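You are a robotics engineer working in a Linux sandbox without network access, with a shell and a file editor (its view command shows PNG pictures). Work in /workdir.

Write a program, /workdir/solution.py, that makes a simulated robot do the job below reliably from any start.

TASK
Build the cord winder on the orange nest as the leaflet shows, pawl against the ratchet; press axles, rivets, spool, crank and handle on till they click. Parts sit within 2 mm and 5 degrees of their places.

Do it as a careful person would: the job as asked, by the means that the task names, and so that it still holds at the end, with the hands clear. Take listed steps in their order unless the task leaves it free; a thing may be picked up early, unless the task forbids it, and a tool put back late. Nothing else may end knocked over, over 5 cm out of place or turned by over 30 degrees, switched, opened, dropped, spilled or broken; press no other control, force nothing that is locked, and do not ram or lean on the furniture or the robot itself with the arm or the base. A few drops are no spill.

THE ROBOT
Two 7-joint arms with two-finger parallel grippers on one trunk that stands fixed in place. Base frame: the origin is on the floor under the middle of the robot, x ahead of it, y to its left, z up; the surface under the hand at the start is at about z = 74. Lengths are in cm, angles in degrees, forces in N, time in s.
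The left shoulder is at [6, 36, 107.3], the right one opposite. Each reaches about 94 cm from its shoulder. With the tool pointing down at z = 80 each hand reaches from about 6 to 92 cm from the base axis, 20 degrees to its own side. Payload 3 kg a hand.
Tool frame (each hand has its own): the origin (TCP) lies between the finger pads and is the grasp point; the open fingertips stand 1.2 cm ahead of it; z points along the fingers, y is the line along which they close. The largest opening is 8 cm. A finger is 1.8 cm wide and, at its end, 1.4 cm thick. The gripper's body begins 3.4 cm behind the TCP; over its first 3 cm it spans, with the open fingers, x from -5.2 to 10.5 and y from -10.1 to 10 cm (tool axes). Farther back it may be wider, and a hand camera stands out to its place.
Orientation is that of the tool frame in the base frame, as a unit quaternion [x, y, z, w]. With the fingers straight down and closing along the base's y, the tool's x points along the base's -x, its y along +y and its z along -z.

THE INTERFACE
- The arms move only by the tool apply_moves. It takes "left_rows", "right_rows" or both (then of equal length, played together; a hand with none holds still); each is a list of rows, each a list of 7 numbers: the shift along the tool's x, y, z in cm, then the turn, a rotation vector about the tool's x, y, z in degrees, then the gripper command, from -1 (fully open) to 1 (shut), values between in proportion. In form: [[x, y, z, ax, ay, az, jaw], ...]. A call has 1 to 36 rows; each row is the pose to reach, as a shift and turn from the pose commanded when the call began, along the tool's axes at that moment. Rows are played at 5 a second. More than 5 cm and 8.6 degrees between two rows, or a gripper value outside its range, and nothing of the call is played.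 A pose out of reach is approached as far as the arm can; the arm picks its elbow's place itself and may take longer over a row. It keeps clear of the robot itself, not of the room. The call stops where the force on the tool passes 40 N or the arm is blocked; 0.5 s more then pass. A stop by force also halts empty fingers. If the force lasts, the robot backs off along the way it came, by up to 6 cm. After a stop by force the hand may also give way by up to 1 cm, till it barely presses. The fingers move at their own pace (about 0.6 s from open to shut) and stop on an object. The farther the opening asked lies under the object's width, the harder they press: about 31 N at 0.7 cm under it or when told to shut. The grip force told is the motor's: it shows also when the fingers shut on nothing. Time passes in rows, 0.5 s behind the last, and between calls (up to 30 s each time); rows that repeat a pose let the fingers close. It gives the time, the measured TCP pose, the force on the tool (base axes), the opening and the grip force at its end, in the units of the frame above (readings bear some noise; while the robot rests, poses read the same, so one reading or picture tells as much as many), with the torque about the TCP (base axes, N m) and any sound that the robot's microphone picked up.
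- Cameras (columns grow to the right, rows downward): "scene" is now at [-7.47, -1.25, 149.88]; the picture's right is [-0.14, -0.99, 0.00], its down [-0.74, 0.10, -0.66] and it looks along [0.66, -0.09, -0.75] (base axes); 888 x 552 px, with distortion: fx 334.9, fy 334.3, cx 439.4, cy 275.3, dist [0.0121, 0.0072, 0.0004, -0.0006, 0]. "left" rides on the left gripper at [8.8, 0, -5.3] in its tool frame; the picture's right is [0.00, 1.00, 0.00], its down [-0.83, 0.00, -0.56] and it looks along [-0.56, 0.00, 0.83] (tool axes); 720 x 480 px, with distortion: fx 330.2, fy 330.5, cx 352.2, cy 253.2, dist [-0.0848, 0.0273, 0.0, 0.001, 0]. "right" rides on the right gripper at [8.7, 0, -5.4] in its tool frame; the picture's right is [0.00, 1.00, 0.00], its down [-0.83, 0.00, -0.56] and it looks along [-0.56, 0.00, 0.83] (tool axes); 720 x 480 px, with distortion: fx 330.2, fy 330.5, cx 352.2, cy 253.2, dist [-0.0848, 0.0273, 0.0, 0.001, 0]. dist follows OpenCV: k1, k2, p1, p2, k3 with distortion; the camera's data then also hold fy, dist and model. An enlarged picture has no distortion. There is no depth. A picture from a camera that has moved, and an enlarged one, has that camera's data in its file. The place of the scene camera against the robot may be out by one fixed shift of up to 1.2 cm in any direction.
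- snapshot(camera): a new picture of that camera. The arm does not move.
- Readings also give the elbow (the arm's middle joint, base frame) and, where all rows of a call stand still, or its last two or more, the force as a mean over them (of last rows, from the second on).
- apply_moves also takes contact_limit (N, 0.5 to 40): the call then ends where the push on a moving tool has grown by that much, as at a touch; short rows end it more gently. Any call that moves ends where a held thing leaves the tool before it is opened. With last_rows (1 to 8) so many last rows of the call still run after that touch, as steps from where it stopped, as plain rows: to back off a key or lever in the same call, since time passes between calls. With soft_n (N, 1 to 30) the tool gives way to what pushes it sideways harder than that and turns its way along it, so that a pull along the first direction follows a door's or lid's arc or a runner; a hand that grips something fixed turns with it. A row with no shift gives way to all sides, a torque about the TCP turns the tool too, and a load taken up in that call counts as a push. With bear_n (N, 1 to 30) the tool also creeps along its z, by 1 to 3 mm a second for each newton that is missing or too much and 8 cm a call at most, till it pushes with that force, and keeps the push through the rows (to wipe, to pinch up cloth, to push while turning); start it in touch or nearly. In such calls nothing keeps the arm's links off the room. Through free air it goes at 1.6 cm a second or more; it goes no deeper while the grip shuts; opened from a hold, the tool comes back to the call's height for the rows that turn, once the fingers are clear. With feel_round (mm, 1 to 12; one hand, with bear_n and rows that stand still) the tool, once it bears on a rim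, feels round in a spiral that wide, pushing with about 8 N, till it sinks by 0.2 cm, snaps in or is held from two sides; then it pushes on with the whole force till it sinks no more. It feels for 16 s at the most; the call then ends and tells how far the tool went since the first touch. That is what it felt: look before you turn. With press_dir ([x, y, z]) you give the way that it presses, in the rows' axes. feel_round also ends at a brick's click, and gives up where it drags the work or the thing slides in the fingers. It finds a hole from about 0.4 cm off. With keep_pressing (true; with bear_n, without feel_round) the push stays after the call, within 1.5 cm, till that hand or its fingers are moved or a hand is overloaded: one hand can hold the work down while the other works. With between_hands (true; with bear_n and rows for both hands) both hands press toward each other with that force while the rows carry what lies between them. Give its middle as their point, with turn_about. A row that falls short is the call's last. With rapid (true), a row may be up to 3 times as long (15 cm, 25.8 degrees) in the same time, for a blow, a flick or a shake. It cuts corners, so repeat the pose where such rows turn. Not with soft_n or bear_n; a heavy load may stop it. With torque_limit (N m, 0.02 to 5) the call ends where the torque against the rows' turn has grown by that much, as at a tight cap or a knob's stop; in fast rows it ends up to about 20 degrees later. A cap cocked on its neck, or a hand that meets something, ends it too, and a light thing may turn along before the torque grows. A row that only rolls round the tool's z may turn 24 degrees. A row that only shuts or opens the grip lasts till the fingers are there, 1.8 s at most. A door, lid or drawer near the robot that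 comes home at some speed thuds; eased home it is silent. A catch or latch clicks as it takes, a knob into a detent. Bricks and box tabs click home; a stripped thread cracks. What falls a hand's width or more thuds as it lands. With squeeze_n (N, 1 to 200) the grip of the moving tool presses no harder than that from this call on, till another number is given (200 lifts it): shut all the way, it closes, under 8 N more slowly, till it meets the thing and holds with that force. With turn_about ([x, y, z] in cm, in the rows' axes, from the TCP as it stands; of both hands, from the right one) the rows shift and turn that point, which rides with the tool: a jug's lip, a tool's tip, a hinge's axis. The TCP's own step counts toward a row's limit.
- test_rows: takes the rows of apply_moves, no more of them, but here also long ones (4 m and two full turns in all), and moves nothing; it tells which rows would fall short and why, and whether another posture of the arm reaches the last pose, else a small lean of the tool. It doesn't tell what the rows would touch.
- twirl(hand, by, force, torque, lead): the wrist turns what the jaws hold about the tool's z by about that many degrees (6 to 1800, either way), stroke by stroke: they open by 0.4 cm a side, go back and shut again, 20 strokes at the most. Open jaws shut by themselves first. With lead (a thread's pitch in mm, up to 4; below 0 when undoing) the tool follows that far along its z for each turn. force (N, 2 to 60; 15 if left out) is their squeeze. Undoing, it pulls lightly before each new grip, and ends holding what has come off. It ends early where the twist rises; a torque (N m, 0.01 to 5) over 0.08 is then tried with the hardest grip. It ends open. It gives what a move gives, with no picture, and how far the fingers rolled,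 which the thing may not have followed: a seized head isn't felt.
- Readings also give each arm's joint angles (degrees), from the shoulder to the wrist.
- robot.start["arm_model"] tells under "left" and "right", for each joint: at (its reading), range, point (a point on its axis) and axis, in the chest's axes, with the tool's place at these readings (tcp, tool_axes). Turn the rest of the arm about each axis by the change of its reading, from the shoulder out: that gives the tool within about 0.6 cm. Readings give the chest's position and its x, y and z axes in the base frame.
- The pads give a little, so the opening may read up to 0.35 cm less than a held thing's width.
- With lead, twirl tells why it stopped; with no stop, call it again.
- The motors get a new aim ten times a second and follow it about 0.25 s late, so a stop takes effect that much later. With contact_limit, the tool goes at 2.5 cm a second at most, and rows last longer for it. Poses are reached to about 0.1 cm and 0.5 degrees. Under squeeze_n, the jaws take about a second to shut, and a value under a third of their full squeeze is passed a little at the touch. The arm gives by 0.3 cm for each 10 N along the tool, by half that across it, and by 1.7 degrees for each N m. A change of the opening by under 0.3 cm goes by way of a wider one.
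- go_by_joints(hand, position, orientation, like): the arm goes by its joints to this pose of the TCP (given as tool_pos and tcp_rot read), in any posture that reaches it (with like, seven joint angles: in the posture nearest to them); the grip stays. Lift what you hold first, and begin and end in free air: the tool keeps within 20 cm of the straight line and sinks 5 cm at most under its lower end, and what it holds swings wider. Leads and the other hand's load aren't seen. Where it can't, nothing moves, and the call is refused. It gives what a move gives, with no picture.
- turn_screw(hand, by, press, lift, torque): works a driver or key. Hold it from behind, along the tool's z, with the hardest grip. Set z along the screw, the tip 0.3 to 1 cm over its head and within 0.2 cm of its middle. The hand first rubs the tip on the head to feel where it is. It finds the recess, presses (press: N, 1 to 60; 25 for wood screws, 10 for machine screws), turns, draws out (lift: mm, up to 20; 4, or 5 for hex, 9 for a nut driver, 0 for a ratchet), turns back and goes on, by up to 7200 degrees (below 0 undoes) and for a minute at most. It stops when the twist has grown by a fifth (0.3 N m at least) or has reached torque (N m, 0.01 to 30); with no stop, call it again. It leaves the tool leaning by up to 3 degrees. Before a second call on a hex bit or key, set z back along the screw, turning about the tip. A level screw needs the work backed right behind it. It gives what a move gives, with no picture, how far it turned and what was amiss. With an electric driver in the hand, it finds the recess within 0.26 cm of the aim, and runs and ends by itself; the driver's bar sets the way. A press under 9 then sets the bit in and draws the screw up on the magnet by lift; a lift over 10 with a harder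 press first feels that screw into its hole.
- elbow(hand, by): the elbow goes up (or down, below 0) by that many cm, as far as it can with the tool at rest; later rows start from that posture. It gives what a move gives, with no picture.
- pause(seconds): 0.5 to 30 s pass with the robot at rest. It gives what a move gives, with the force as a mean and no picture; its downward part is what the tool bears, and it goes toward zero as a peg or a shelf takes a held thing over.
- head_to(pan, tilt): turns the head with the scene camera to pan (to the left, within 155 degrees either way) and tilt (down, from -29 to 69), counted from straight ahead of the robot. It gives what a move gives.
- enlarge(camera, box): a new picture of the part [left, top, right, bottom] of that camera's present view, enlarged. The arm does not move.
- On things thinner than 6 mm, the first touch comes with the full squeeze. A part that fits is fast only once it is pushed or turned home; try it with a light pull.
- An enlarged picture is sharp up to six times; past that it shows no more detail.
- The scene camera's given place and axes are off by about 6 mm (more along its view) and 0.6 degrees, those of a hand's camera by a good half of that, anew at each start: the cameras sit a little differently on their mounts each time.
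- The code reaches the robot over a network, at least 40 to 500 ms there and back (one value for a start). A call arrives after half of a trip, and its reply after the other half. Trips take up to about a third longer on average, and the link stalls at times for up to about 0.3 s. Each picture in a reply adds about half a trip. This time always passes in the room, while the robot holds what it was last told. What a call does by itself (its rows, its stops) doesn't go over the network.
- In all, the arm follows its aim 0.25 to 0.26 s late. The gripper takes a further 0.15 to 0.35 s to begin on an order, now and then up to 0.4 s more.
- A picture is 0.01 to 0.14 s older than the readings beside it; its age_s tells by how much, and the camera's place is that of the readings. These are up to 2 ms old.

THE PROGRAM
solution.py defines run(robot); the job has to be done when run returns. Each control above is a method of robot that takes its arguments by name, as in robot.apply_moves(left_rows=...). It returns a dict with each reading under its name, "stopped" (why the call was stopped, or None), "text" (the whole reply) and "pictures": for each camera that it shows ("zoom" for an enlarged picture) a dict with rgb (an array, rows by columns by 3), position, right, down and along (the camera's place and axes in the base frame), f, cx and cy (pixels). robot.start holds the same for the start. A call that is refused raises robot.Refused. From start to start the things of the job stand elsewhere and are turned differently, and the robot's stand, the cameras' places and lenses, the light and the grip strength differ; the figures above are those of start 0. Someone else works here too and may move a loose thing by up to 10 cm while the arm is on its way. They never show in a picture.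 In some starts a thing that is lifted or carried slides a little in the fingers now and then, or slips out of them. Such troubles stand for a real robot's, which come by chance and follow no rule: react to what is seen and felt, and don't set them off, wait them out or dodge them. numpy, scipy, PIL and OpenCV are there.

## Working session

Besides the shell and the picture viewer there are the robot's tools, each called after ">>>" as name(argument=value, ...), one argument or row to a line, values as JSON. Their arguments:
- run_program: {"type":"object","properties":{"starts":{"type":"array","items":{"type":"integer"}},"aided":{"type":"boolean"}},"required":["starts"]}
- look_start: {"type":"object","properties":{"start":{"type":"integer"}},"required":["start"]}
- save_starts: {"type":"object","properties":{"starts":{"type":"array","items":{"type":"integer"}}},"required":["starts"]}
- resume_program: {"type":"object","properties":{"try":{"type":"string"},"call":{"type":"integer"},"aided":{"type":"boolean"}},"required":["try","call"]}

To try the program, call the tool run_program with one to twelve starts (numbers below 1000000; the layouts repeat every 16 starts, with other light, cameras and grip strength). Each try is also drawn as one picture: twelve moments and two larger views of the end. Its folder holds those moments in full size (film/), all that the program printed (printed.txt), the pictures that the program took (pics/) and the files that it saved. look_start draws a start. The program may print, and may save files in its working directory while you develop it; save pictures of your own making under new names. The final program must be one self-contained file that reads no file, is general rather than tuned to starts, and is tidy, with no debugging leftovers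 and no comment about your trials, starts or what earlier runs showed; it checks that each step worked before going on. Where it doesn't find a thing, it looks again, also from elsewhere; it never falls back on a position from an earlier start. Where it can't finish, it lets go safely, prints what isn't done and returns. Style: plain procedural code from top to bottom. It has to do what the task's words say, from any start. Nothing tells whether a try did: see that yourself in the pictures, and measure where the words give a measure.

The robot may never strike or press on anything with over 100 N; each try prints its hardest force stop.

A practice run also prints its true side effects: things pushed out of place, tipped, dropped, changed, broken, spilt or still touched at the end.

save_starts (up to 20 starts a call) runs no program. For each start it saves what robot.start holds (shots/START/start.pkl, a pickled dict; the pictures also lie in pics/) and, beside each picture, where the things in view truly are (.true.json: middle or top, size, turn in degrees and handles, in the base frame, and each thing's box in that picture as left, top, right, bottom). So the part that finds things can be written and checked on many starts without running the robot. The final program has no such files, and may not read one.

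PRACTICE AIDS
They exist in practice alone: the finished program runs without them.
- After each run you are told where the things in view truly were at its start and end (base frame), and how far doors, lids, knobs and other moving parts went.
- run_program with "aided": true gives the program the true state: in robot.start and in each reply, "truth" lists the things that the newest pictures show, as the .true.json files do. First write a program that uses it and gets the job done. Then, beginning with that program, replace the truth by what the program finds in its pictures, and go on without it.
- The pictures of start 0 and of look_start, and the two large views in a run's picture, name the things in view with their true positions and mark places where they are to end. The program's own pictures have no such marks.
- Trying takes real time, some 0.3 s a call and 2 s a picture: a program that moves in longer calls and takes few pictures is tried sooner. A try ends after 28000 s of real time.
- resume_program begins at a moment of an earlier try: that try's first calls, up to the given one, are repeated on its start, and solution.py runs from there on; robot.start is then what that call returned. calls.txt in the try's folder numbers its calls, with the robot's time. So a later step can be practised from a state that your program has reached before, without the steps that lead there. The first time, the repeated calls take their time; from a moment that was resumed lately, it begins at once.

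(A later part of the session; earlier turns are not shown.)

```bash
cd /workdir; cat > show_truth.py <<'E'
import json,sys
for s in range(16):
    th={}
    for c in ['scene','left','right']:
        for t in json.load(open(f'shots/{s}/pics/000_{c}.true.json'))['things']:
            th[(t['name'],tuple(t['centre']))]=t
    print('---',s)
    for k,t in sorted(th.items()):
        print('  ',t['name'],t['centre'],t['size'],t['yaw'],t['tilt'],t['foot_top_z'], {a:b for a,b in t.items() if a not in('name','centre','size','yaw','tilt','foot_top_z','box')} or '')
E
python3 show_truth.py
```

```text
--- 0
   black push rivet [45.3, 19.4, 74.9] [1.3, 1.3, 1.9] -146.0 0 [74.0, 75.9] 
   black push rivet [45.6, 27.7, 74.9] [1.3, 1.3, 1.9] 61.0 0 [74.0, 75.9] 
   black push rivet [57.1, -14.4, 74.9] [1.3, 1.3, 1.9] 73.0 180 [74.0, 75.9] 
   black push rivet [68.2, 28.8, 74.9] [1.3, 1.3, 1.9] 39.0 0 [74.0, 75.9] 
   blue drive gear [61.5, -4.6, 77.0] [4.8, 4.8, 3.7] -58.0 0 [75.2, 78.9] 
   brass spacer [49.9, 11.7, 74.4] [1.2, 1.2, 0.8] -148.0 0 [74.0, 74.8] 
   brass spacer [57.9, 4.8, 75.6] [1.2, 1.2, 0.8] -85.0 0 [75.2, 76.0] 
   clear gear cover [75.2, -14.7, 75.3] [16.0, 5.8, 2.7] 114.0 0 [74.0, 76.7] 
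   green idler gear [63.2, -24.5, 75.8] [4.2, 4.2, 1.3] 115.0 0 [75.2, 76.5] 
   long black pawl [65.0, 23.7, 75.9] [2.1, 3.0, 1.3] -92.0 0 [75.2, 76.5] 
   steel axle [50.8, -5.2, 75.7] [1.1, 1.1, 3.4] -164.0 0 [74.0, 77.4] 
   steel axle [52.2, 7.3, 75.7] [1.1, 1.1, 3.4] -171.0 0 [74.0, 77.4] 
   steel axle [73.2, 27.4, 75.7] [1.1, 1.1, 3.4] -6.0 0 [74.0, 77.4] 
   steel axle [77.0, 22.5, 75.7] [1.1, 1.1, 3.4] 107.0 0 [74.0, 77.4] 
   white gear case [75.5, 9.6, 75.7] [16.0, 5.8, 3.4] -104.0 0 [74.0, 77.4] 
   yellow ratchet gear [56.6, -36.9, 76.4] [3.6, 3.6, 3.7] -129.0 22 [73.7, 79.1] 
--- 1
   black push rivet [45.4, 14.2, 74.9] [1.3, 1.3, 1.9] -169.0 0 [74.0, 75.9] 
   black push rivet [62.4, -9.6, 74.9] [1.3, 1.3, 1.9] 75.0 0 [74.0, 75.9] 
   black push rivet [66.7, 7.1, 74.9] [1.3, 1.3, 1.9] 74.0 180 [74.0, 75.9] 
   black push rivet [79.4, 30.3, 74.9] [1.3, 1.3, 1.9] -12.0 0 [74.0, 75.9] 
   blue drive gear [47.7, 5.0, 75.8] [4.8, 4.8, 3.7] -37.0 0 [74.0, 77.7] 
   brass spacer [57.0, 5.0, 75.6] [1.2, 1.2, 0.8] 134.0 0 [75.2, 76.0] 
   brass spacer [67.4, 18.6, 75.6] [1.2, 1.2, 0.8] -145.0 0 [75.2, 76.0] 
   clear gear cover [77.7, -8.2, 75.3] [16.0, 5.8, 2.7] 90.0 0 [74.0, 76.7] 
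   green idler gear [60.8, -2.0, 75.8] [4.2, 4.2, 1.3] 148.0 0 [75.2, 76.5] 
   long black pawl [61.0, 23.9, 75.9] [2.1, 3.0, 1.3] -151.0 0 [75.2, 76.5] 
   steel axle [66.4, -10.2, 75.7] [1.1, 1.1, 3.4] -86.0 0 [74.0, 77.4] 
   steel axle [67.3, 10.5, 75.7] [1.1, 1.1, 3.4] 162.0 0 [74.0, 77.4] 
   steel axle [71.2, 36.6, 75.7] [1.1, 1.1, 3.4] 49.0 0 [74.0, 77.4] 
   steel axle [77.5, 24.8, 75.7] [1.1, 1.1, 3.4] 161.0 0 [74.0, 77.4] 
   white gear case [75.0, 9.9, 75.7] [16.0, 5.8, 3.4] -86.0 0 [74.0, 77.4] 
   yellow ratchet gear [63.7, -20.6, 77.0] [3.6, 3.6, 3.7] -158.0 0 [75.2, 78.9] 
--- 2
   black push rivet [46.4, 3.6, 74.9] [1.3, 1.3, 1.9] 83.0 0 [74.0, 75.9] 
   black push rivet [56.4, 4.7, 74.9] [1.3, 1.3, 1.9] 4.0 0 [74.0, 75.9] 
   black push rivet [60.4, -10.7, 74.9] [1.3, 1.3, 1.9] 154.0 0 [74.0, 75.9] 
   black push rivet [87.4, 32.8, 74.9] [1.3, 1.3, 1.9] -176.0 0 [74.0, 75.9] 
   blue drive gear [77.5, -28.4, 75.8] [4.8, 4.8, 3.7] 3.0 0 [74.0, 77.7] 
   brass spacer [49.6, 5.2, 74.4] [1.2, 1.2, 0.8] 135.0 0 [74.0, 74.8] 
   brass spacer [52.9, -7.6, 74.4] [1.2, 1.2, 0.8] 3.0 0 [74.0, 74.8] 
   clear gear cover [82.8, -11.1, 75.3] [16.0, 5.8, 2.7] -91.0 0 [74.0, 76.7] 
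   green idler gear [47.6, -1.5, 74.6] [4.2, 4.2, 1.3] 2.0 0 [74.0, 75.3] 
   long black pawl [69.9, 26.7, 75.9] [2.1, 3.0, 1.3] 27.0 0 [75.2, 76.5] 
   steel axle [50.0, 26.2, 75.7] [1.1, 1.1, 3.4] 10.0 0 [74.0, 77.4] 
   steel axle [56.1, 10.5, 75.7] [1.1, 1.1, 3.4] 115.0 0 [74.0, 77.4] 
   steel axle [57.4, 1.4, 75.7] [1.1, 1.1, 3.4] -7.0 0 [74.0, 77.4] 
   steel axle [79.9, 25.8, 75.7] [1.1, 1.1, 3.4] -81.0 0 [74.0, 77.4] 
   white gear case [81.6, 10.4, 75.7] [16.0, 5.8, 3.4] -80.0 0 [74.0, 77.4] 
   yellow ratchet gear [69.7, -24.9, 77.0] [3.6, 3.6, 3.7] -119.0 0 [75.2, 78.9] 
--- 3
   black push rivet [49.9, 13.2, 74.9] [1.3, 1.3, 1.9] 115.0 0 [74.0, 75.9] 
   black push rivet [68.5, -2.2, 74.9] [1.3, 1.3, 1.9] -80.0 0 [74.0, 75.9] 
   black push rivet [71.7, 22.5, 74.9] [1.3, 1.3, 1.9] -136.0 0 [74.0, 75.9] 
   black push rivet [77.7, 30.8, 74.9] [1.3, 1.3, 1.9] 31.0 0 [74.0, 75.9] 
   blue drive gear [49.2, -2.8, 75.8] [4.8, 4.8, 3.7] -63.0 0 [74.0, 77.7] 
   brass spacer [47.0, -17.0, 74.4] [1.2, 1.2, 0.8] -168.0 0 [74.0, 74.8] 
   brass spacer [57.0, -8.6, 75.6] [1.2, 1.2, 0.8] -15.0 0 [75.2, 76.0] 
   clear gear cover [73.1, -17.8, 75.3] [16.0, 5.8, 2.7] -81.0 0 [74.0, 76.7] 
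   green idler gear [60.8, -1.8, 75.8] [4.2, 4.2, 1.3] 25.0 0 [75.2, 76.5] 
   long black pawl [65.2, 20.0, 75.9] [2.1, 3.0, 1.3] 102.0 0 [75.2, 76.5] 
   steel axle [38.7, 18.3, 75.7] [1.1, 1.1, 3.4] -6.0 0 [74.0, 77.4] 
   steel axle [48.6, 32.9, 75.7] [1.1, 1.1, 3.4] 93.0 0 [74.0, 77.4] 
   steel axle [63.7, 8.2, 75.7] [1.1, 1.1, 3.4] -113.0 0 [74.0, 77.4] 
   steel axle [77.4, 17.4, 75.7] [1.1, 1.1, 3.4] -16.0 0 [74.0, 77.4] 
   white gear case [75.1, 7.1, 75.7] [16.0, 5.8, 3.4] -91.0 0 [74.0, 77.4] 
   yellow ratchet gear [58.1, -15.5, 76.5] [3.6, 3.6, 3.7] -3.0 30 [73.9, 79.0] 
--- 4
   black push rivet [50.3, 8.6, 74.9] [1.3, 1.3, 1.9] -72.0 0 [74.0, 75.9] 
   black push rivet [51.0, -10.2, 74.9] [1.3, 1.3, 1.9] -171.0 0 [74.0, 75.9] 
   black push rivet [58.9, 9.7, 74.9] [1.3, 1.3, 1.9] -129.0 0 [74.0, 75.9] 
   black push rivet [82.9, 22.1, 74.9] [1.3, 1.3, 1.9] 13.0 180 [74.0, 75.9] 
   blue drive gear [60.3, -35.6, 76.4] [4.8, 4.8, 3.7] -70.0 15 [73.8, 79.0] 
   brass spacer [69.9, 14.5, 75.6] [1.2, 1.2, 0.8] -23.0 0 [75.2, 76.0] 
   brass spacer [74.0, 14.8, 75.6] [1.2, 1.2, 0.8] -134.0 0 [75.2, 76.0] 
   clear gear cover [85.9, -17.6, 75.3] [16.0, 5.8, 2.7] -88.0 0 [74.0, 76.7] 
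   green idler gear [57.8, -9.2, 74.6] [4.2, 4.2, 1.3] 165.0 0 [74.0, 75.3] 
   long black pawl [71.5, 25.4, 74.7] [2.1, 3.0, 1.3] 167.0 0 [74.0, 75.3] 
   steel axle [67.0, 25.3, 74.4] [1.1, 1.1, 3.4] -179.0 96 [73.6, 75.3] 
   steel axle [83.0, -5.9, 75.7] [1.1, 1.1, 3.4] -142.0 0 [74.0, 77.4] 
   steel axle [84.4, 27.8, 75.7] [1.1, 1.1, 3.4] -120.0 0 [74.0, 77.4] 
   steel axle [86.4, 22.0, 75.7] [1.1, 1.1, 3.4] -74.0 0 [74.0, 77.4] 
   white gear case [86.9, 5.6, 75.7] [16.0, 5.8, 3.4] 78.0 0 [74.0, 77.4] 
   yellow ratchet gear [62.8, -18.2, 76.5] [3.6, 3.6, 3.7] 16.0 32 [73.8, 79.2] 
--- 5
   black push rivet [42.9, 16.1, 74.9] [1.3, 1.3, 1.9] -163.0 0 [74.0, 75.9] 
   black push rivet [64.0, 35.9, 74.9] [1.3, 1.3, 1.9] 145.0 180 [74.0, 75.9] 
   black push rivet [69.8, 11.3, 74.9] [1.3, 1.3, 1.9] 166.0 0 [74.0, 75.9] 
   black push rivet [78.8, 2.2, 74.9] [1.3, 1.3, 1.9] 14.0 0 [74.0, 75.9] 
   blue drive gear [56.9, -9.8, 75.8] [4.8, 4.8, 3.7] 113.0 0 [74.0, 77.7] 
   brass spacer [55.0, 13.2, 74.4] [1.2, 1.2, 0.8] -119.0 0 [74.0, 74.8] 
   brass spacer [64.3, 2.0, 75.6] [1.2, 1.2, 0.8] -86.0 0 [75.2, 76.0] 
   clear gear cover [78.6, -26.5, 75.3] [16.0, 5.8, 2.7] 87.0 0 [74.0, 76.7] 
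   green idler gear [52.3, -2.8, 74.6] [4.2, 4.2, 1.3] 96.0 0 [74.0, 75.3] 
   long black pawl [51.6, 31.0, 74.7] [2.1, 3.0, 1.3] -48.0 0 [74.0, 75.3] 
   steel axle [51.8, 10.3, 75.7] [1.1, 1.1, 3.4] -158.0 0 [74.0, 77.4] 
   steel axle [71.3, 0.1, 74.4] [1.1, 1.1, 3.4] 90.0 96 [73.6, 75.3] 
   steel axle [72.0, 14.3, 75.7] [1.1, 1.1, 3.4] 139.0 0 [74.0, 77.4] 
   steel axle [80.2, 35.6, 75.7] [1.1, 1.1, 3.4] -7.0 0 [74.0, 77.4] 
   white gear case [80.9, 21.7, 75.7] [16.0, 5.8, 3.4] -87.0 0 [74.0, 77.4] 
   yellow ratchet gear [55.5, -17.6, 75.8] [3.6, 3.6, 3.7] 34.0 0 [74.0, 77.7] 
--- 6
   black push rivet [56.8, 10.0, 74.9] [1.3, 1.3, 1.9] 20.0 0 [74.0, 75.9] 
   black push rivet [72.7, 24.2, 74.9] [1.3, 1.3, 1.9] -21.0 0 [74.0, 75.9] 
   black push rivet [80.7, 12.0, 74.9] [1.3, 1.3, 1.9] 71.0 0 [74.0, 75.9] 
   black push rivet [82.5, -3.2, 74.9] [1.3, 1.3, 1.9] -104.0 0 [74.0, 75.9] 
   blue drive gear [55.4, -24.6, 75.8] [4.8, 4.8, 3.7] 19.0 0 [74.0, 77.7] 
   brass spacer [62.6, 26.2, 74.4] [1.2, 1.2, 0.8] 56.0 0 [74.0, 74.8] 
   brass spacer [72.0, 15.7, 75.6] [1.2, 1.2, 0.8] 99.0 0 [75.2, 76.0] 
   clear gear cover [81.4, -20.1, 75.3] [16.0, 5.8, 2.7] -82.0 0 [74.0, 76.7] 
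   green idler gear [54.4, -38.9, 74.6] [4.2, 4.2, 1.3] 74.0 0 [74.0, 75.3] 
   long black pawl [51.2, 24.5, 74.7] [2.1, 3.0, 1.3] -52.0 0 [74.0, 75.3] 
   steel axle [55.2, -7.7, 75.7] [1.1, 1.1, 3.4] -16.0 0 [74.0, 77.4] 
   steel axle [60.5, -20.5, 74.9] [1.1, 1.1, 3.4] 27.0 67 [73.5, 76.3] 
   steel axle [76.9, 12.3, 75.7] [1.1, 1.1, 3.4] -107.0 0 [74.0, 77.4] 
   steel axle [84.4, -6.6, 75.7] [1.1, 1.1, 3.4] -101.0 0 [74.0, 77.4] 
   white gear case [72.1, -7.9, 75.7] [16.0, 5.8, 3.4] 91.0 0 [74.0, 77.4] 
   yellow ratchet gear [63.1, -13.1, 77.0] [3.6, 3.6, 3.7] -23.0 0 [75.2, 78.9] 
--- 7
   black push rivet [48.7, -13.9, 74.9] [1.3, 1.3, 1.9] 68.0 0 [74.0, 75.9] 
   black push rivet [52.4, -3.6, 74.9] [1.3, 1.3, 1.9] 107.0 0 [74.0, 75.9] 
   black push rivet [63.2, 4.2, 74.9] [1.3, 1.3, 1.9] -37.0 0 [74.0, 75.9] 
   black push rivet [65.3, -5.2, 74.9] [1.3, 1.3, 1.9] 110.0 0 [74.0, 75.9] 
   blue drive gear [57.8, -39.1, 77.0] [4.8, 4.8, 3.7] -48.0 0 [75.2, 78.9] 
   brass spacer [44.5, 21.4, 74.4] [1.2, 1.2, 0.8] 139.0 0 [74.0, 74.8] 
   brass spacer [57.3, 13.4, 75.6] [1.2, 1.2, 0.8] 8.0 0 [75.2, 76.0] 
   clear gear cover [74.4, -22.1, 75.3] [16.0, 5.8, 2.7] -99.0 0 [74.0, 76.7] 
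   green idler gear [59.2, -13.8, 75.8] [4.2, 4.2, 1.3] -84.0 0 [75.2, 76.5] 
   long black pawl [61.2, 25.8, 74.7] [2.1, 3.0, 1.3] 95.0 0 [74.0, 75.3] 
   steel axle [48.1, -6.4, 75.7] [1.1, 1.1, 3.4] 24.0 0 [74.0, 77.4] 
   steel axle [59.0, 2.3, 75.7] [1.1, 1.1, 3.4] -72.0 0 [74.0, 77.4] 
   steel axle [72.2, 10.8, 74.9] [1.1, 1.1, 3.4] 95.0 70 [73.7, 76.0] 
   steel axle [76.6, 27.1, 75.7] [1.1, 1.1, 3.4] 76.0 0 [74.0, 77.4] 
   white gear case [76.5, 8.7, 75.7] [16.0, 5.8, 3.4] -87.0 0 [74.0, 77.4] 
   yellow ratchet gear [58.8, -6.6, 77.0] [3.6, 3.6, 3.7] -3.0 0 [75.2, 78.9] 
--- 8
   black push rivet [50.2, 1.7, 74.9] [1.3, 1.3, 1.9] -25.0 0 [74.0, 75.9] 
   black push rivet [60.0, 29.5, 74.9] [1.3, 1.3, 1.9] 53.0 0 [74.0, 75.9] 
   black push rivet [69.8, 7.2, 74.9] [1.3, 1.3, 1.9] 12.0 0 [74.0, 75.9] 
   black push rivet [76.3, 23.7, 74.9] [1.3, 1.3, 1.9] -39.0 0 [74.0, 75.9] 
   blue drive gear [61.3, -5.5, 77.0] [4.8, 4.8, 3.7] -45.0 0 [75.2, 78.9] 
   brass spacer [57.0, 7.4, 74.4] [1.2, 1.2, 0.8] -120.0 0 [74.0, 74.8] 
   brass spacer [82.1, 26.7, 74.4] [1.2, 1.2, 0.8] -179.0 0 [74.0, 74.8] 
   clear gear cover [80.9, -13.3, 75.3] [16.0, 5.8, 2.7] -97.0 0 [74.0, 76.7] 
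   green idler gear [85.4, -39.7, 74.6] [4.2, 4.2, 1.3] -20.0 0 [74.0, 75.3] 
   long black pawl [69.0, 16.8, 75.9] [2.1, 3.0, 1.3] -56.0 0 [75.2, 76.5] 
   steel axle [50.5, -12.4, 75.7] [1.1, 1.1, 3.4] -142.0 0 [74.0, 77.4] 
   steel axle [51.5, 7.2, 75.7] [1.1, 1.1, 3.4] -155.0 0 [74.0, 77.4] 
   steel axle [64.4, -15.3, 74.8] [1.1, 1.1, 3.4] -134.0 74 [73.7, 75.9] 
   steel axle [86.6, 22.4, 75.7] [1.1, 1.1, 3.4] 109.0 0 [74.0, 77.4] 
   white gear case [81.0, 6.5, 75.7] [16.0, 5.8, 3.4] -90.0 0 [74.0, 77.4] 
   yellow ratchet gear [73.4, -11.6, 75.8] [3.6, 3.6, 3.7] 4.0 0 [74.0, 77.7] 
--- 9
   black push rivet [52.1, 12.4, 74.9] [1.3, 1.3, 1.9] 114.0 0 [74.0, 75.9] 
   black push rivet [55.6, 27.4, 74.9] [1.3, 1.3, 1.9] 152.0 0 [74.0, 75.9] 
   black push rivet [61.0, 2.2, 74.9] [1.3, 1.3, 1.9] -166.0 180 [74.0, 75.9] 
   black push rivet [79.8, 18.1, 74.9] [1.3, 1.3, 1.9] -100.0 0 [74.0, 75.9] 
   blue drive gear [68.3, -22.3, 77.0] [4.8, 4.8, 3.7] -88.0 0 [75.2, 78.9] 
   brass spacer [69.9, -10.2, 74.4] [1.2, 1.2, 0.8] -130.0 0 [74.0, 74.8] 
   brass spacer [73.9, -5.2, 74.4] [1.2, 1.2, 0.8] -148.0 0 [74.0, 74.8] 
   clear gear cover [80.2, -16.2, 75.3] [16.0, 5.8, 2.7] -88.0 0 [74.0, 76.7] 
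   green idler gear [53.1, -23.1, 74.6] [4.2, 4.2, 1.3] -80.0 0 [74.0, 75.3] 
   long black pawl [67.9, 13.1, 75.9] [2.1, 3.0, 1.3] 170.0 0 [75.2, 76.5] 
   steel axle [43.0, 6.7, 75.7] [1.1, 1.1, 3.4] 41.0 0 [74.0, 77.4] 
   steel axle [67.4, 3.2, 74.4] [1.1, 1.1, 3.4] 0.0 96 [73.6, 75.3] 
   steel axle [73.8, -8.4, 75.7] [1.1, 1.1, 3.4] 128.0 0 [74.0, 77.4] 
   steel axle [77.3, 14.8, 75.7] [1.1, 1.1, 3.4] 91.0 0 [74.0, 77.4] 
   white gear case [81.0, 1.5, 75.7] [16.0, 5.8, 3.4] -90.0 0 [74.0, 77.4] 
   yellow ratchet gear [64.9, -4.0, 77.0] [3.6, 3.6, 3.7] 78.0 0 [75.2, 78.9] 
--- 10
   black push rivet [55.6, 18.7, 74.9] [1.3, 1.3, 1.9] 69.0 0 [74.0, 75.9] 
   black push rivet [56.2, -2.6, 74.9] [1.3, 1.3, 1.9] -2.0 180 [74.0, 75.9] 
   black push rivet [76.3, 18.1, 74.6] [1.3, 1.3, 1.9] 94.0 90 [73.8, 75.4] 
   black push rivet [76.4, 28.3, 74.9] [1.3, 1.3, 1.9] -162.0 0 [74.0, 75.9] 
   blue drive gear [69.4, -33.0, 75.8] [4.8, 4.8, 3.7] 54.0 0 [74.0, 77.7] 
   brass spacer [63.1, 4.1, 75.6] [1.2, 1.2, 0.8] 136.0 0 [75.2, 76.0] 
   brass spacer [74.2, 7.7, 74.4] [1.2, 1.2, 0.8] 117.0 0 [74.0, 74.8] 
   clear gear cover [79.8, -12.4, 75.3] [16.0, 5.8, 2.7] 81.0 0 [74.0, 76.7] 
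   green idler gear [69.7, 7.7, 75.3] [4.2, 4.2, 1.3] -80.0 41 [73.1, 77.4] 
   long black pawl [49.0, 15.9, 74.7] [2.1, 3.0, 1.3] 169.0 0 [74.0, 75.3] 
   steel axle [51.4, -0.2, 75.7] [1.1, 1.1, 3.4] -152.0 0 [74.0, 77.4] 
   steel axle [53.9, 8.9, 75.7] [1.1, 1.1, 3.4] -173.0 0 [74.0, 77.4] 
   steel axle [63.0, 14.1, 75.7] [1.1, 1.1, 3.4] -150.0 0 [74.0, 77.4] 
   steel axle [75.3, 35.5, 75.7] [1.1, 1.1, 3.4] 60.0 0 [74.0, 77.4] 
   white gear case [80.9, 12.0, 75.7] [16.0, 5.8, 3.4] -90.0 0 [74.0, 77.4] 
   yellow ratchet gear [64.5, -3.6, 77.0] [3.6, 3.6, 3.7] -31.0 0 [75.2, 78.9] 
--- 11
   black push rivet [59.2, 9.9, 74.9] [1.3, 1.3, 1.9] 179.0 0 [74.0, 75.9] 
   black push rivet [61.6, -6.9, 74.9] [1.3, 1.3, 1.9] 118.0 0 [74.0, 75.9] 
   black push rivet [70.2, 25.5, 74.9] [1.3, 1.3, 1.9] 128.0 0 [74.0, 75.9] 
   black push rivet [72.9, -19.9, 74.9] [1.3, 1.3, 1.9] -78.0 0 [74.0, 75.9] 
   blue drive gear [67.2, -45.2, 75.8] [4.8, 4.8, 3.7] -163.0 0 [74.0, 77.7] 
   brass spacer [56.4, 18.2, 74.4] [1.2, 1.2, 0.8] 24.0 0 [74.0, 74.8] 
   brass spacer [88.4, 15.3, 74.4] [1.2, 1.2, 0.8] -68.0 0 [74.0, 74.8] 
   clear gear cover [85.0, -18.9, 75.3] [16.0, 5.8, 2.7] -101.0 0 [74.0, 76.7] 
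   green idler gear [66.4, -29.3, 75.8] [4.2, 4.2, 1.3] -161.0 0 [75.2, 76.5] 
   long black pawl [84.1, 25.3, 74.7] [2.1, 3.0, 1.3] 49.0 0 [74.0, 75.3] 
   steel axle [53.5, -1.7, 75.7] [1.1, 1.1, 3.4] 127.0 0 [74.0, 77.4] 
   steel axle [53.9, 22.2, 75.7] [1.1, 1.1, 3.4] -41.0 0 [74.0, 77.4] 
   steel axle [61.8, -1.2, 74.4] [1.1, 1.1, 3.4] 109.0 96 [73.6, 75.3] 
   steel axle [76.3, -5.0, 74.4] [1.1, 1.1, 3.4] -69.0 96 [73.6, 75.3] 
   white gear case [85.6, -0.4, 75.7] [16.0, 5.8, 3.4] -75.0 0 [74.0, 77.4] 
   yellow ratchet gear [73.2, -33.7, 77.0] [3.6, 3.6, 3.7] 36.0 0 [75.2, 78.9] 
--- 12
   black push rivet [39.7, 23.6, 74.9] [1.3, 1.3, 1.9] 68.0 0 [74.0, 75.9] 
   black push rivet [41.3, 17.7, 74.9] [1.3, 1.3, 1.9] -146.0 0 [74.0, 75.9] 
   black push rivet [69.2, 8.9, 74.9] [1.3, 1.3, 1.9] 36.0 0 [74.0, 75.9] 
   black push rivet [85.5, 26.2, 74.9] [1.3, 1.3, 1.9] 126.0 0 [74.0, 75.9] 
   blue drive gear [77.3, -25.9, 75.8] [4.8, 4.8, 3.7] -39.0 0 [74.0, 77.7] 
   brass spacer [41.3, 30.9, 74.4] [1.2, 1.2, 0.8] -119.0 0 [74.0, 74.8] 
   brass spacer [54.1, 13.6, 74.4] [1.2, 1.2, 0.8] 83.0 180 [74.0, 74.8] 
   clear gear cover [76.4, -6.5, 75.3] [16.0, 5.8, 2.7] -73.0 0 [74.0, 76.7] 
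   green idler gear [58.8, -2.8, 75.8] [4.2, 4.2, 1.3] 106.0 0 [75.2, 76.5] 
   long black pawl [64.1, 21.1, 75.9] [2.1, 3.0, 1.3] 138.0 0 [75.2, 76.5] 
   steel axle [49.6, 1.4, 75.7] [1.1, 1.1, 3.4] -12.0 0 [74.0, 77.4] 
   steel axle [64.4, 3.7, 75.7] [1.1, 1.1, 3.4] -171.0 0 [74.0, 77.4] 
   steel axle [67.5, -0.8, 75.7] [1.1, 1.1, 3.4] -142.0 0 [74.0, 77.4] 
   steel axle [76.2, 25.8, 75.7] [1.1, 1.1, 3.4] -37.0 0 [74.0, 77.4] 
   white gear case [75.9, 13.5, 75.7] [16.0, 5.8, 3.4] -83.0 0 [74.0, 77.4] 
   yellow ratchet gear [51.3, -14.2, 76.4] [3.6, 3.6, 3.7] -26.0 25 [73.8, 79.1] 
--- 13
   black push rivet [55.5, 32.5, 74.9] [1.3, 1.3, 1.9] 80.0 0 [74.0, 75.9] 
   black push rivet [58.8, -16.4, 74.9] [1.3, 1.3, 1.9] 123.0 0 [74.0, 75.9] 
   black push rivet [70.5, 9.1, 74.9] [1.3, 1.3, 1.9] 97.0 0 [74.0, 75.9] 
   black push rivet [80.6, -8.1, 74.9] [1.3, 1.3, 1.9] -54.0 0 [74.0, 75.9] 
   blue drive gear [59.5, -1.9, 75.8] [4.8, 4.8, 3.7] 1.0 0 [74.0, 77.7] 
   brass spacer [73.0, 28.5, 74.6] [1.2, 1.2, 0.8] 0.0 90 [73.8, 75.4] 
   brass spacer [74.3, 23.6, 75.6] [1.2, 1.2, 0.8] 164.0 0 [75.2, 76.0] 
   clear gear cover [87.5, -13.9, 75.3] [16.0, 5.8, 2.7] -86.0 0 [74.0, 76.7] 
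   green idler gear [67.9, -8.3, 75.8] [4.2, 4.2, 1.3] 20.0 0 [75.2, 76.5] 
   long black pawl [50.8, 12.8, 74.7] [2.1, 3.0, 1.3] -38.0 0 [74.0, 75.3] 
   steel axle [60.9, 18.7, 75.7] [1.1, 1.1, 3.4] 48.0 0 [74.0, 77.4] 
   steel axle [67.0, 31.7, 75.7] [1.1, 1.1, 3.4] -130.0 0 [74.0, 77.4] 
   steel axle [76.4, -7.5, 75.7] [1.1, 1.1, 3.4] 101.0 0 [74.0, 77.4] 
   steel axle [80.5, -4.7, 75.7] [1.1, 1.1, 3.4] 149.0 0 [74.0, 77.4] 
   white gear case [84.9, 15.7, 75.7] [16.0, 5.8, 3.4] 78.0 0 [74.0, 77.4] 
   yellow ratchet gear [76.1, -41.6, 75.8] [3.6, 3.6, 3.7] 65.0 0 [74.0, 77.7] 
--- 14
   black push rivet [52.5, 6.8, 74.9] [1.3, 1.3, 1.9] 11.0 0 [74.0, 75.9] 
   black push rivet [60.9, 13.2, 74.9] [1.3, 1.3, 1.9] 87.0 0 [74.0, 75.9] 
   black push rivet [66.7, 36.4, 74.9] [1.3, 1.3, 1.9] -16.0 0 [74.0, 75.9] 
   black push rivet [70.3, 10.3, 74.9] [1.3, 1.3, 1.9] -146.0 0 [74.0, 75.9] 
   blue drive gear [58.2, 4.4, 77.0] [4.8, 4.8, 3.7] 139.0 0 [75.2, 78.9] 
   brass spacer [51.3, 11.9, 74.4] [1.2, 1.2, 0.8] 95.0 0 [74.0, 74.8] 
   brass spacer [59.8, 28.7, 75.6] [1.2, 1.2, 0.8] -146.0 0 [75.2, 76.0] 
   clear gear cover [76.0, -13.0, 75.3] [16.0, 5.8, 2.7] -100.0 0 [74.0, 76.7] 
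   green idler gear [63.8, 19.4, 75.8] [4.2, 4.2, 1.3] -151.0 0 [75.2, 76.5] 
   long black pawl [56.6, 24.4, 75.9] [2.1, 3.0, 1.3] -158.0 0 [75.2, 76.5] 
   steel axle [39.6, 3.9, 75.7] [1.1, 1.1, 3.4] -154.0 0 [74.0, 77.4] 
   steel axle [66.3, 12.5, 75.7] [1.1, 1.1, 3.4] -45.0 0 [74.0, 77.4] 
   steel axle [72.4, 21.8, 74.4] [1.1, 1.1, 3.4] 69.0 96 [73.6, 75.3] 
   steel axle [73.3, 33.0, 75.7] [1.1, 1.1, 3.4] -101.0 0 [74.0, 77.4] 
   white gear case [77.1, 10.6, 75.7] [16.0, 5.8, 3.4] -90.0 0 [74.0, 77.4] 
   yellow ratchet gear [49.6, -2.9, 75.8] [3.6, 3.6, 3.7] -169.0 0 [74.0, 77.7] 
--- 15
   black push rivet [41.5, -10.4, 74.9] [1.3, 1.3, 1.9] 5.0 0 [74.0, 75.9] 
   black push rivet [41.9, 13.4, 74.9] [1.3, 1.3, 1.9] -178.0 0 [74.0, 75.9] 
   black push rivet [44.0, 34.9, 74.9] [1.3, 1.3, 1.9] -57.0 0 [74.0, 75.9] 
   black push rivet [45.7, 8.9, 74.9] [1.3, 1.3, 1.9] 179.0 0 [74.0, 75.9] 
   blue drive gear [72.0, -32.6, 75.8] [4.8, 4.8, 3.7] -180.0 0 [74.0, 77.7] 
   brass spacer [53.6, 10.4, 74.6] [1.2, 1.2, 0.8] 90.0 90 [73.8, 75.4] 
   brass spacer [74.7, 34.2, 74.4] [1.2, 1.2, 0.8] -35.0 0 [74.0, 74.8] 
   clear gear cover [76.0, -8.5, 75.3] [16.0, 5.8, 2.7] -90.0 0 [74.0, 76.7] 
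   green idler gear [73.2, -25.8, 74.6] [4.2, 4.2, 1.3] 65.0 0 [74.0, 75.3] 
   long black pawl [62.7, 22.6, 75.9] [2.1, 3.0, 1.3] 55.0 0 [75.2, 76.5] 
   steel axle [49.3, 8.0, 75.7] [1.1, 1.1, 3.4] 110.0 0 [74.0, 77.4] 
   steel axle [58.0, 13.8, 75.7] [1.1, 1.1, 3.4] 105.0 0 [74.0, 77.4] 
   steel axle [73.6, 30.6, 75.7] [1.1, 1.1, 3.4] 46.0 0 [74.0, 77.4] 
   steel axle [85.3, 25.5, 75.7] [1.1, 1.1, 3.4] 53.0 0 [74.0, 77.4] 
   white gear case [74.1, 15.8, 75.7] [16.0, 5.8, 3.4] 87.0 0 [74.0, 77.4] 
   yellow ratchet gear [59.2, -17.6, 77.0] [3.6, 3.6, 3.7] 87.0 0 [75.2, 78.9] 
```

```bash
cd /workdir; python3 -c "
import cv2,numpy as np
ims=[cv2.imread(f'shots/{s}/pics/000_scene.png')[100:400,150:750] for s in range(16)]
for k in range(2):
    g=np.vstack([np.hstack(ims[k*8+i*2:k*8+i*2+2]) for i in range(4)])
    cv2.imwrite(f'pics/scenes{k}.png',g)
"
```

```text
(no output)
```

View /workdir/pics/scenes0.png

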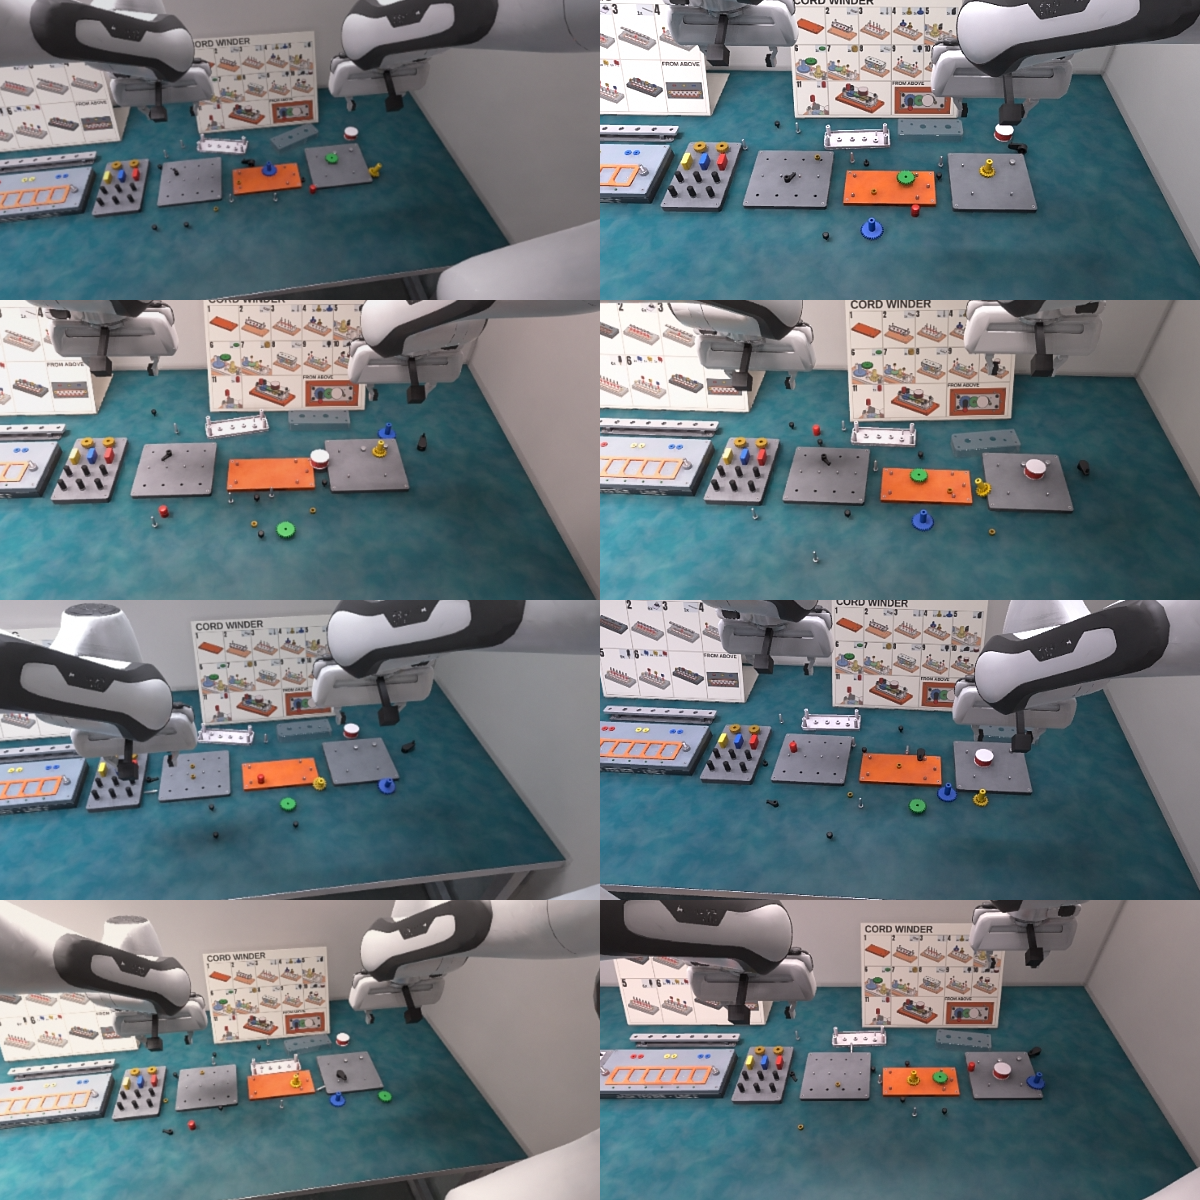

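View /workdir/pics/scenes1.png

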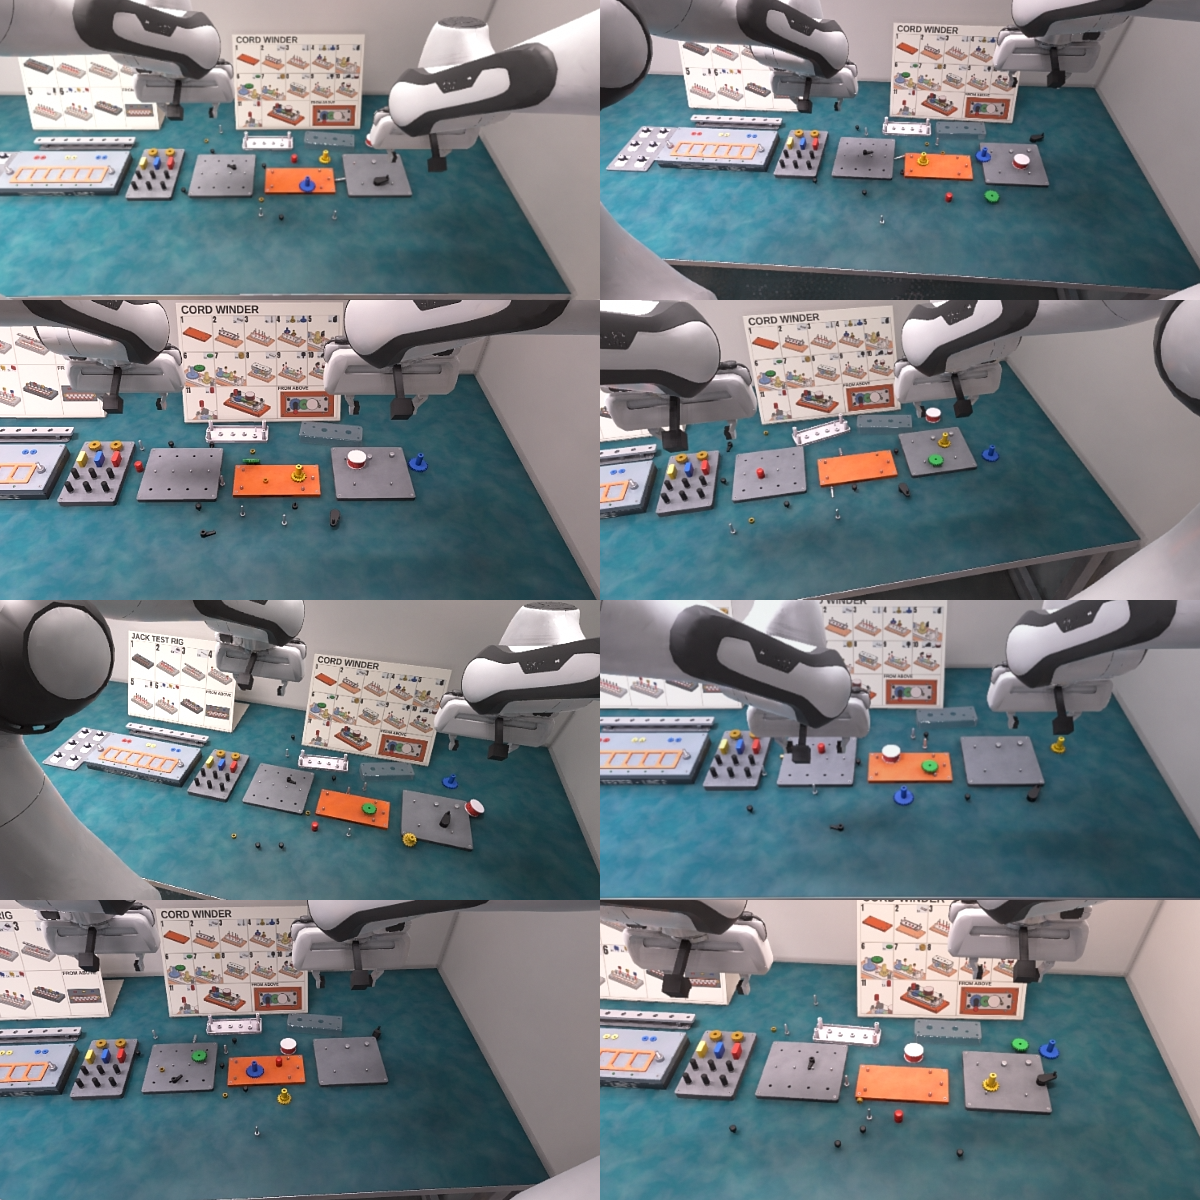

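```bash
cd /workdir; cat > solution.py <<'E'
import numpy as np, cv2, pickle
def run(robot):
    print(robot.start.get('truth'))
    print([m for m in dir(robot) if not m.startswith('_')])
    def save(r,n):
        p=r['pictures']['zoom']
        print(n,{a:(b.shape if a=='rgb' else b) for a,b in p.items()})
        cv2.imwrite(n+'.png',p['rgb'][:,:,::-1])
    r=robot.enlarge(camera='scene',box=[300,90,500,230]); save(r,'leaf')
    print(r['text'])
    print(r.keys())
    for i,b in enumerate([[305,95,405,165],[390,95,490,165],[305,160,405,230],[390,160,490,230]]):
        r=robot.enlarge(camera='scene',box=b); save(r,'leaf%d'%i)
    r=robot.apply_moves(left_rows=[[0,0,-1,0,0,0,-1]])
    print(r['text']); print(r.keys(), r['pictures'].keys())
    r=robot.snapshot(camera='left')
    print(r['text']); print(r.keys(), r['pictures'].keys()); print(r.get('truth'))
E
```

```text
(no output)
```

>>> run_program(
  starts=[14],
  aided=true,
)

```text
start 14: the program ran to its end; ended at 6 s after 7 calls; force stops 0; side effects: none; picture: runs/002_start14/film.png
truly, at the start (base frame, cm): white gear case middle [77.1, 10.6, 75.7], turned -90.0 degrees; clear gear cover middle [76.0, -13.0, 75.3], turned -100.0 degrees; blue drive gear middle [58.2, 4.4, 77.0], turned 139.0 degrees; green idler gear middle [63.8, 19.4, 75.8], turned -151.0 degrees; yellow ratchet gear middle [49.6, -2.9, 75.8], turned -169.0 degrees; long black pawl middle [56.6, 24.4, 75.9], turned -158.0 degrees; brass spacer middle [59.8, 28.7, 75.6], turned -146.0 degrees; brass spacer middle [51.3, 11.9, 74.4], turned 95.0 degrees; steel axle middle [73.3, 33.0, 75.7], turned -101.0 degrees; steel axle middle [72.4, 21.8, 74.4], turned 69.0 degrees; steel axle middle [39.6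, 3.9, 75.7], turned -154.0 degrees; steel axle middle [66.3, 12.5, 75.7], turned -45.0 degrees; black push rivet middle [60.9, 13.2, 74.9], turned 87.0 degrees; black push rivet middle [52.5, 6.8, 74.9], turned 11.0 degrees; black push rivet middle [66.7, 36.4, 74.9], turned -16.0 degrees; black push rivet middle [70.3, 10.3, 74.9], turned -146.0 degrees
truly, at the end (base frame, cm): white gear case middle [77.1, 10.6, 75.7], turned -90.0 degrees; clear gear cover middle [76.0, -13.0, 75.3], turned -100.0 degrees; blue drive gear middle [58.2, 4.4, 77.0], turned 139.0 degrees; green idler gear middle [63.8, 19.4, 75.8], turned -151.0 degrees; yellow ratchet gear middle [49.6, -2.9, 75.8], turned -169.0 degrees; long black pawl middle [56.6, 24.4, 75.9], turned -158.0 degrees; brass spacer middle [59.8, 28.7, 75.6], turned -146.0 degrees; brass spacer middle [51.3, 11.9, 74.4], turned 95.0 degrees; steel axle middle [73.3, 33.0, 75.7], turned -101.0 degrees; steel axle middle [72.4, 21.8, 74.4], turned 69.0 degrees; steel axle middle [39.6, 3.9, 75.7], turned -154.0 degrees; steel axle middle [66.3, 12.5, 75.7], turned -45.0 degrees; black push rivet middle [60.9, 13.2, 74.9], turned 87.0 degrees; black push rivet middle [52.5, 6.8, 74.9], turned 11.0 degrees; black push rivet middle [66.7, 36.4, 74.9], turned -16.0 degrees; black push rivet middle [70.3, 10.3, 74.9], turned -146.0 degrees
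'right_moment', 'right_grip_width', 'right_finger_force', 'right_joint angles', 'right_elbow', "left joints allow a turn about the tool's z of", 'chest position', 'chest axes', 'head pan, tilt', 'truth', 'pictures']) dict_keys([])
taken
dict_keys(['stopped', 'text', 'taken', 'truth', 'pictures']) dict_keys(['left'])
[{'name': 'white gear case', 'centre': [77.1, 10.6, 75.7], 'size': [16.0, 5.8, 3.4], 'yaw': -90.0, 'tilt': 0, 'foot_top_z': [74.0, 77.4]}, {'name': 'clear gear cover', 'centre': [76.0, -13.0, 75.3], 'size': [16.0, 5.8, 2.7], 'yaw': -100.0, 'tilt': 0, 'foot_top_z': [74.0, 76.7]}, {'name': 'blue drive gear', 'centre': [58.2, 4.4, 77.0], 'size': [4.8, 4.8, 3.7], 'yaw': 139.0, 'tilt': 0, 'foot_top_z': [75.2, 78.9]}, {'name': 'green idler gear', 'centre': [63.8, 19.4, 75.8], 'size': [4.2, 4.2, 1.3], 'yaw': -151.0, 'tilt': 0, 'foot_top_z': [75.2, 76.5]}, {'name': 'yellow ratchet gear', 'centre': [49.6, -2.9, 75.8], 'size': [3.6, 3.6, 3.7], 'yaw': -169.0, 'tilt': 0, 'foot_top_z': [74.0, 77.7]}, {'name': 'long black pawl', 'centre': [56.6, 24.4, 75.9], 'size': [2.1, 3.0, 1.3], 'yaw': -158.0, 'tilt': 0, 'foot_top_z': [75.2, 76.5]}, {'name': 'brass spacer', 'centre': [59.8, 28.7, 75.6], 'size': [1.2, 1.2, 0.8], 'yaw': -146.0, 'tilt': 0, 'foot_top_z': [75.2, 76.0]}, {'name': 'brass spacer', 'centre': [51.3, 11.9, 74.4], 'size': [1.2, 1.2, 0.8], 'yaw': 95.0, 'tilt': 0, 'foot_top_z': [74.0, 74.8]}, {'name': 'steel axle', 'centre': [73.3, 33.0, 75.7], 'size': [1.1, 1.1, 3.4], 'yaw': -101.0, 'tilt': 0, 'foot_top_z': [74.0, 77.4]}, {'name': 'steel axle', 'centre': [72.4, 21.8, 74.4], 'size': [1.1, 1.1, 3.4], 'yaw': 69.0, 'tilt': 96, 'foot_top_z': [73.6, 75.3]}, {'name': 'steel axle', 'centre': [39.6, 3.9, 75.7], 'size': [1.1, 1.1, 3.4], 'yaw': -154.0, 'tilt': 0, 'foot_top_z':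 [74.0, 77.4]}, {'name': 'steel axle', 'centre': [66.3, 12.5, 75.7], 'size': [1.1, 1.1, 3.4], 'yaw': -45.0, 'tilt': 0, 'foot_top_z': [74.0, 77.4]}, {'name': 'black push rivet', 'centre': [60.9, 13.2, 74.9], 'size': [1.3, 1.3, 1.9], 'yaw': 87.0, 'tilt': 0, 'foot_top_z': [74.0, 75.9]}, {'name': 'black push rivet', 'centre': [52.5, 6.8, 74.9], 'size': [1.3, 1.3, 1.9], 'yaw': 11.0, 'tilt': 0, 'foot_top_z': [74.0, 75.9]}, {'name': 'black push rivet', 'centre': [66.7, 36.4, 74.9], 'size': [1.3, 1.3, 1.9], 'yaw': -16.0, 'tilt': 0, 'foot_top_z': [74.0, 75.9]}, {'name': 'black push rivet', 'centre': [70.3, 10.3, 74.9], 'size': [1.3, 1.3, 1.9], 'yaw': -146.0, 'tilt': 0, 'foot_top_z': [74.0, 75.9]}]
```

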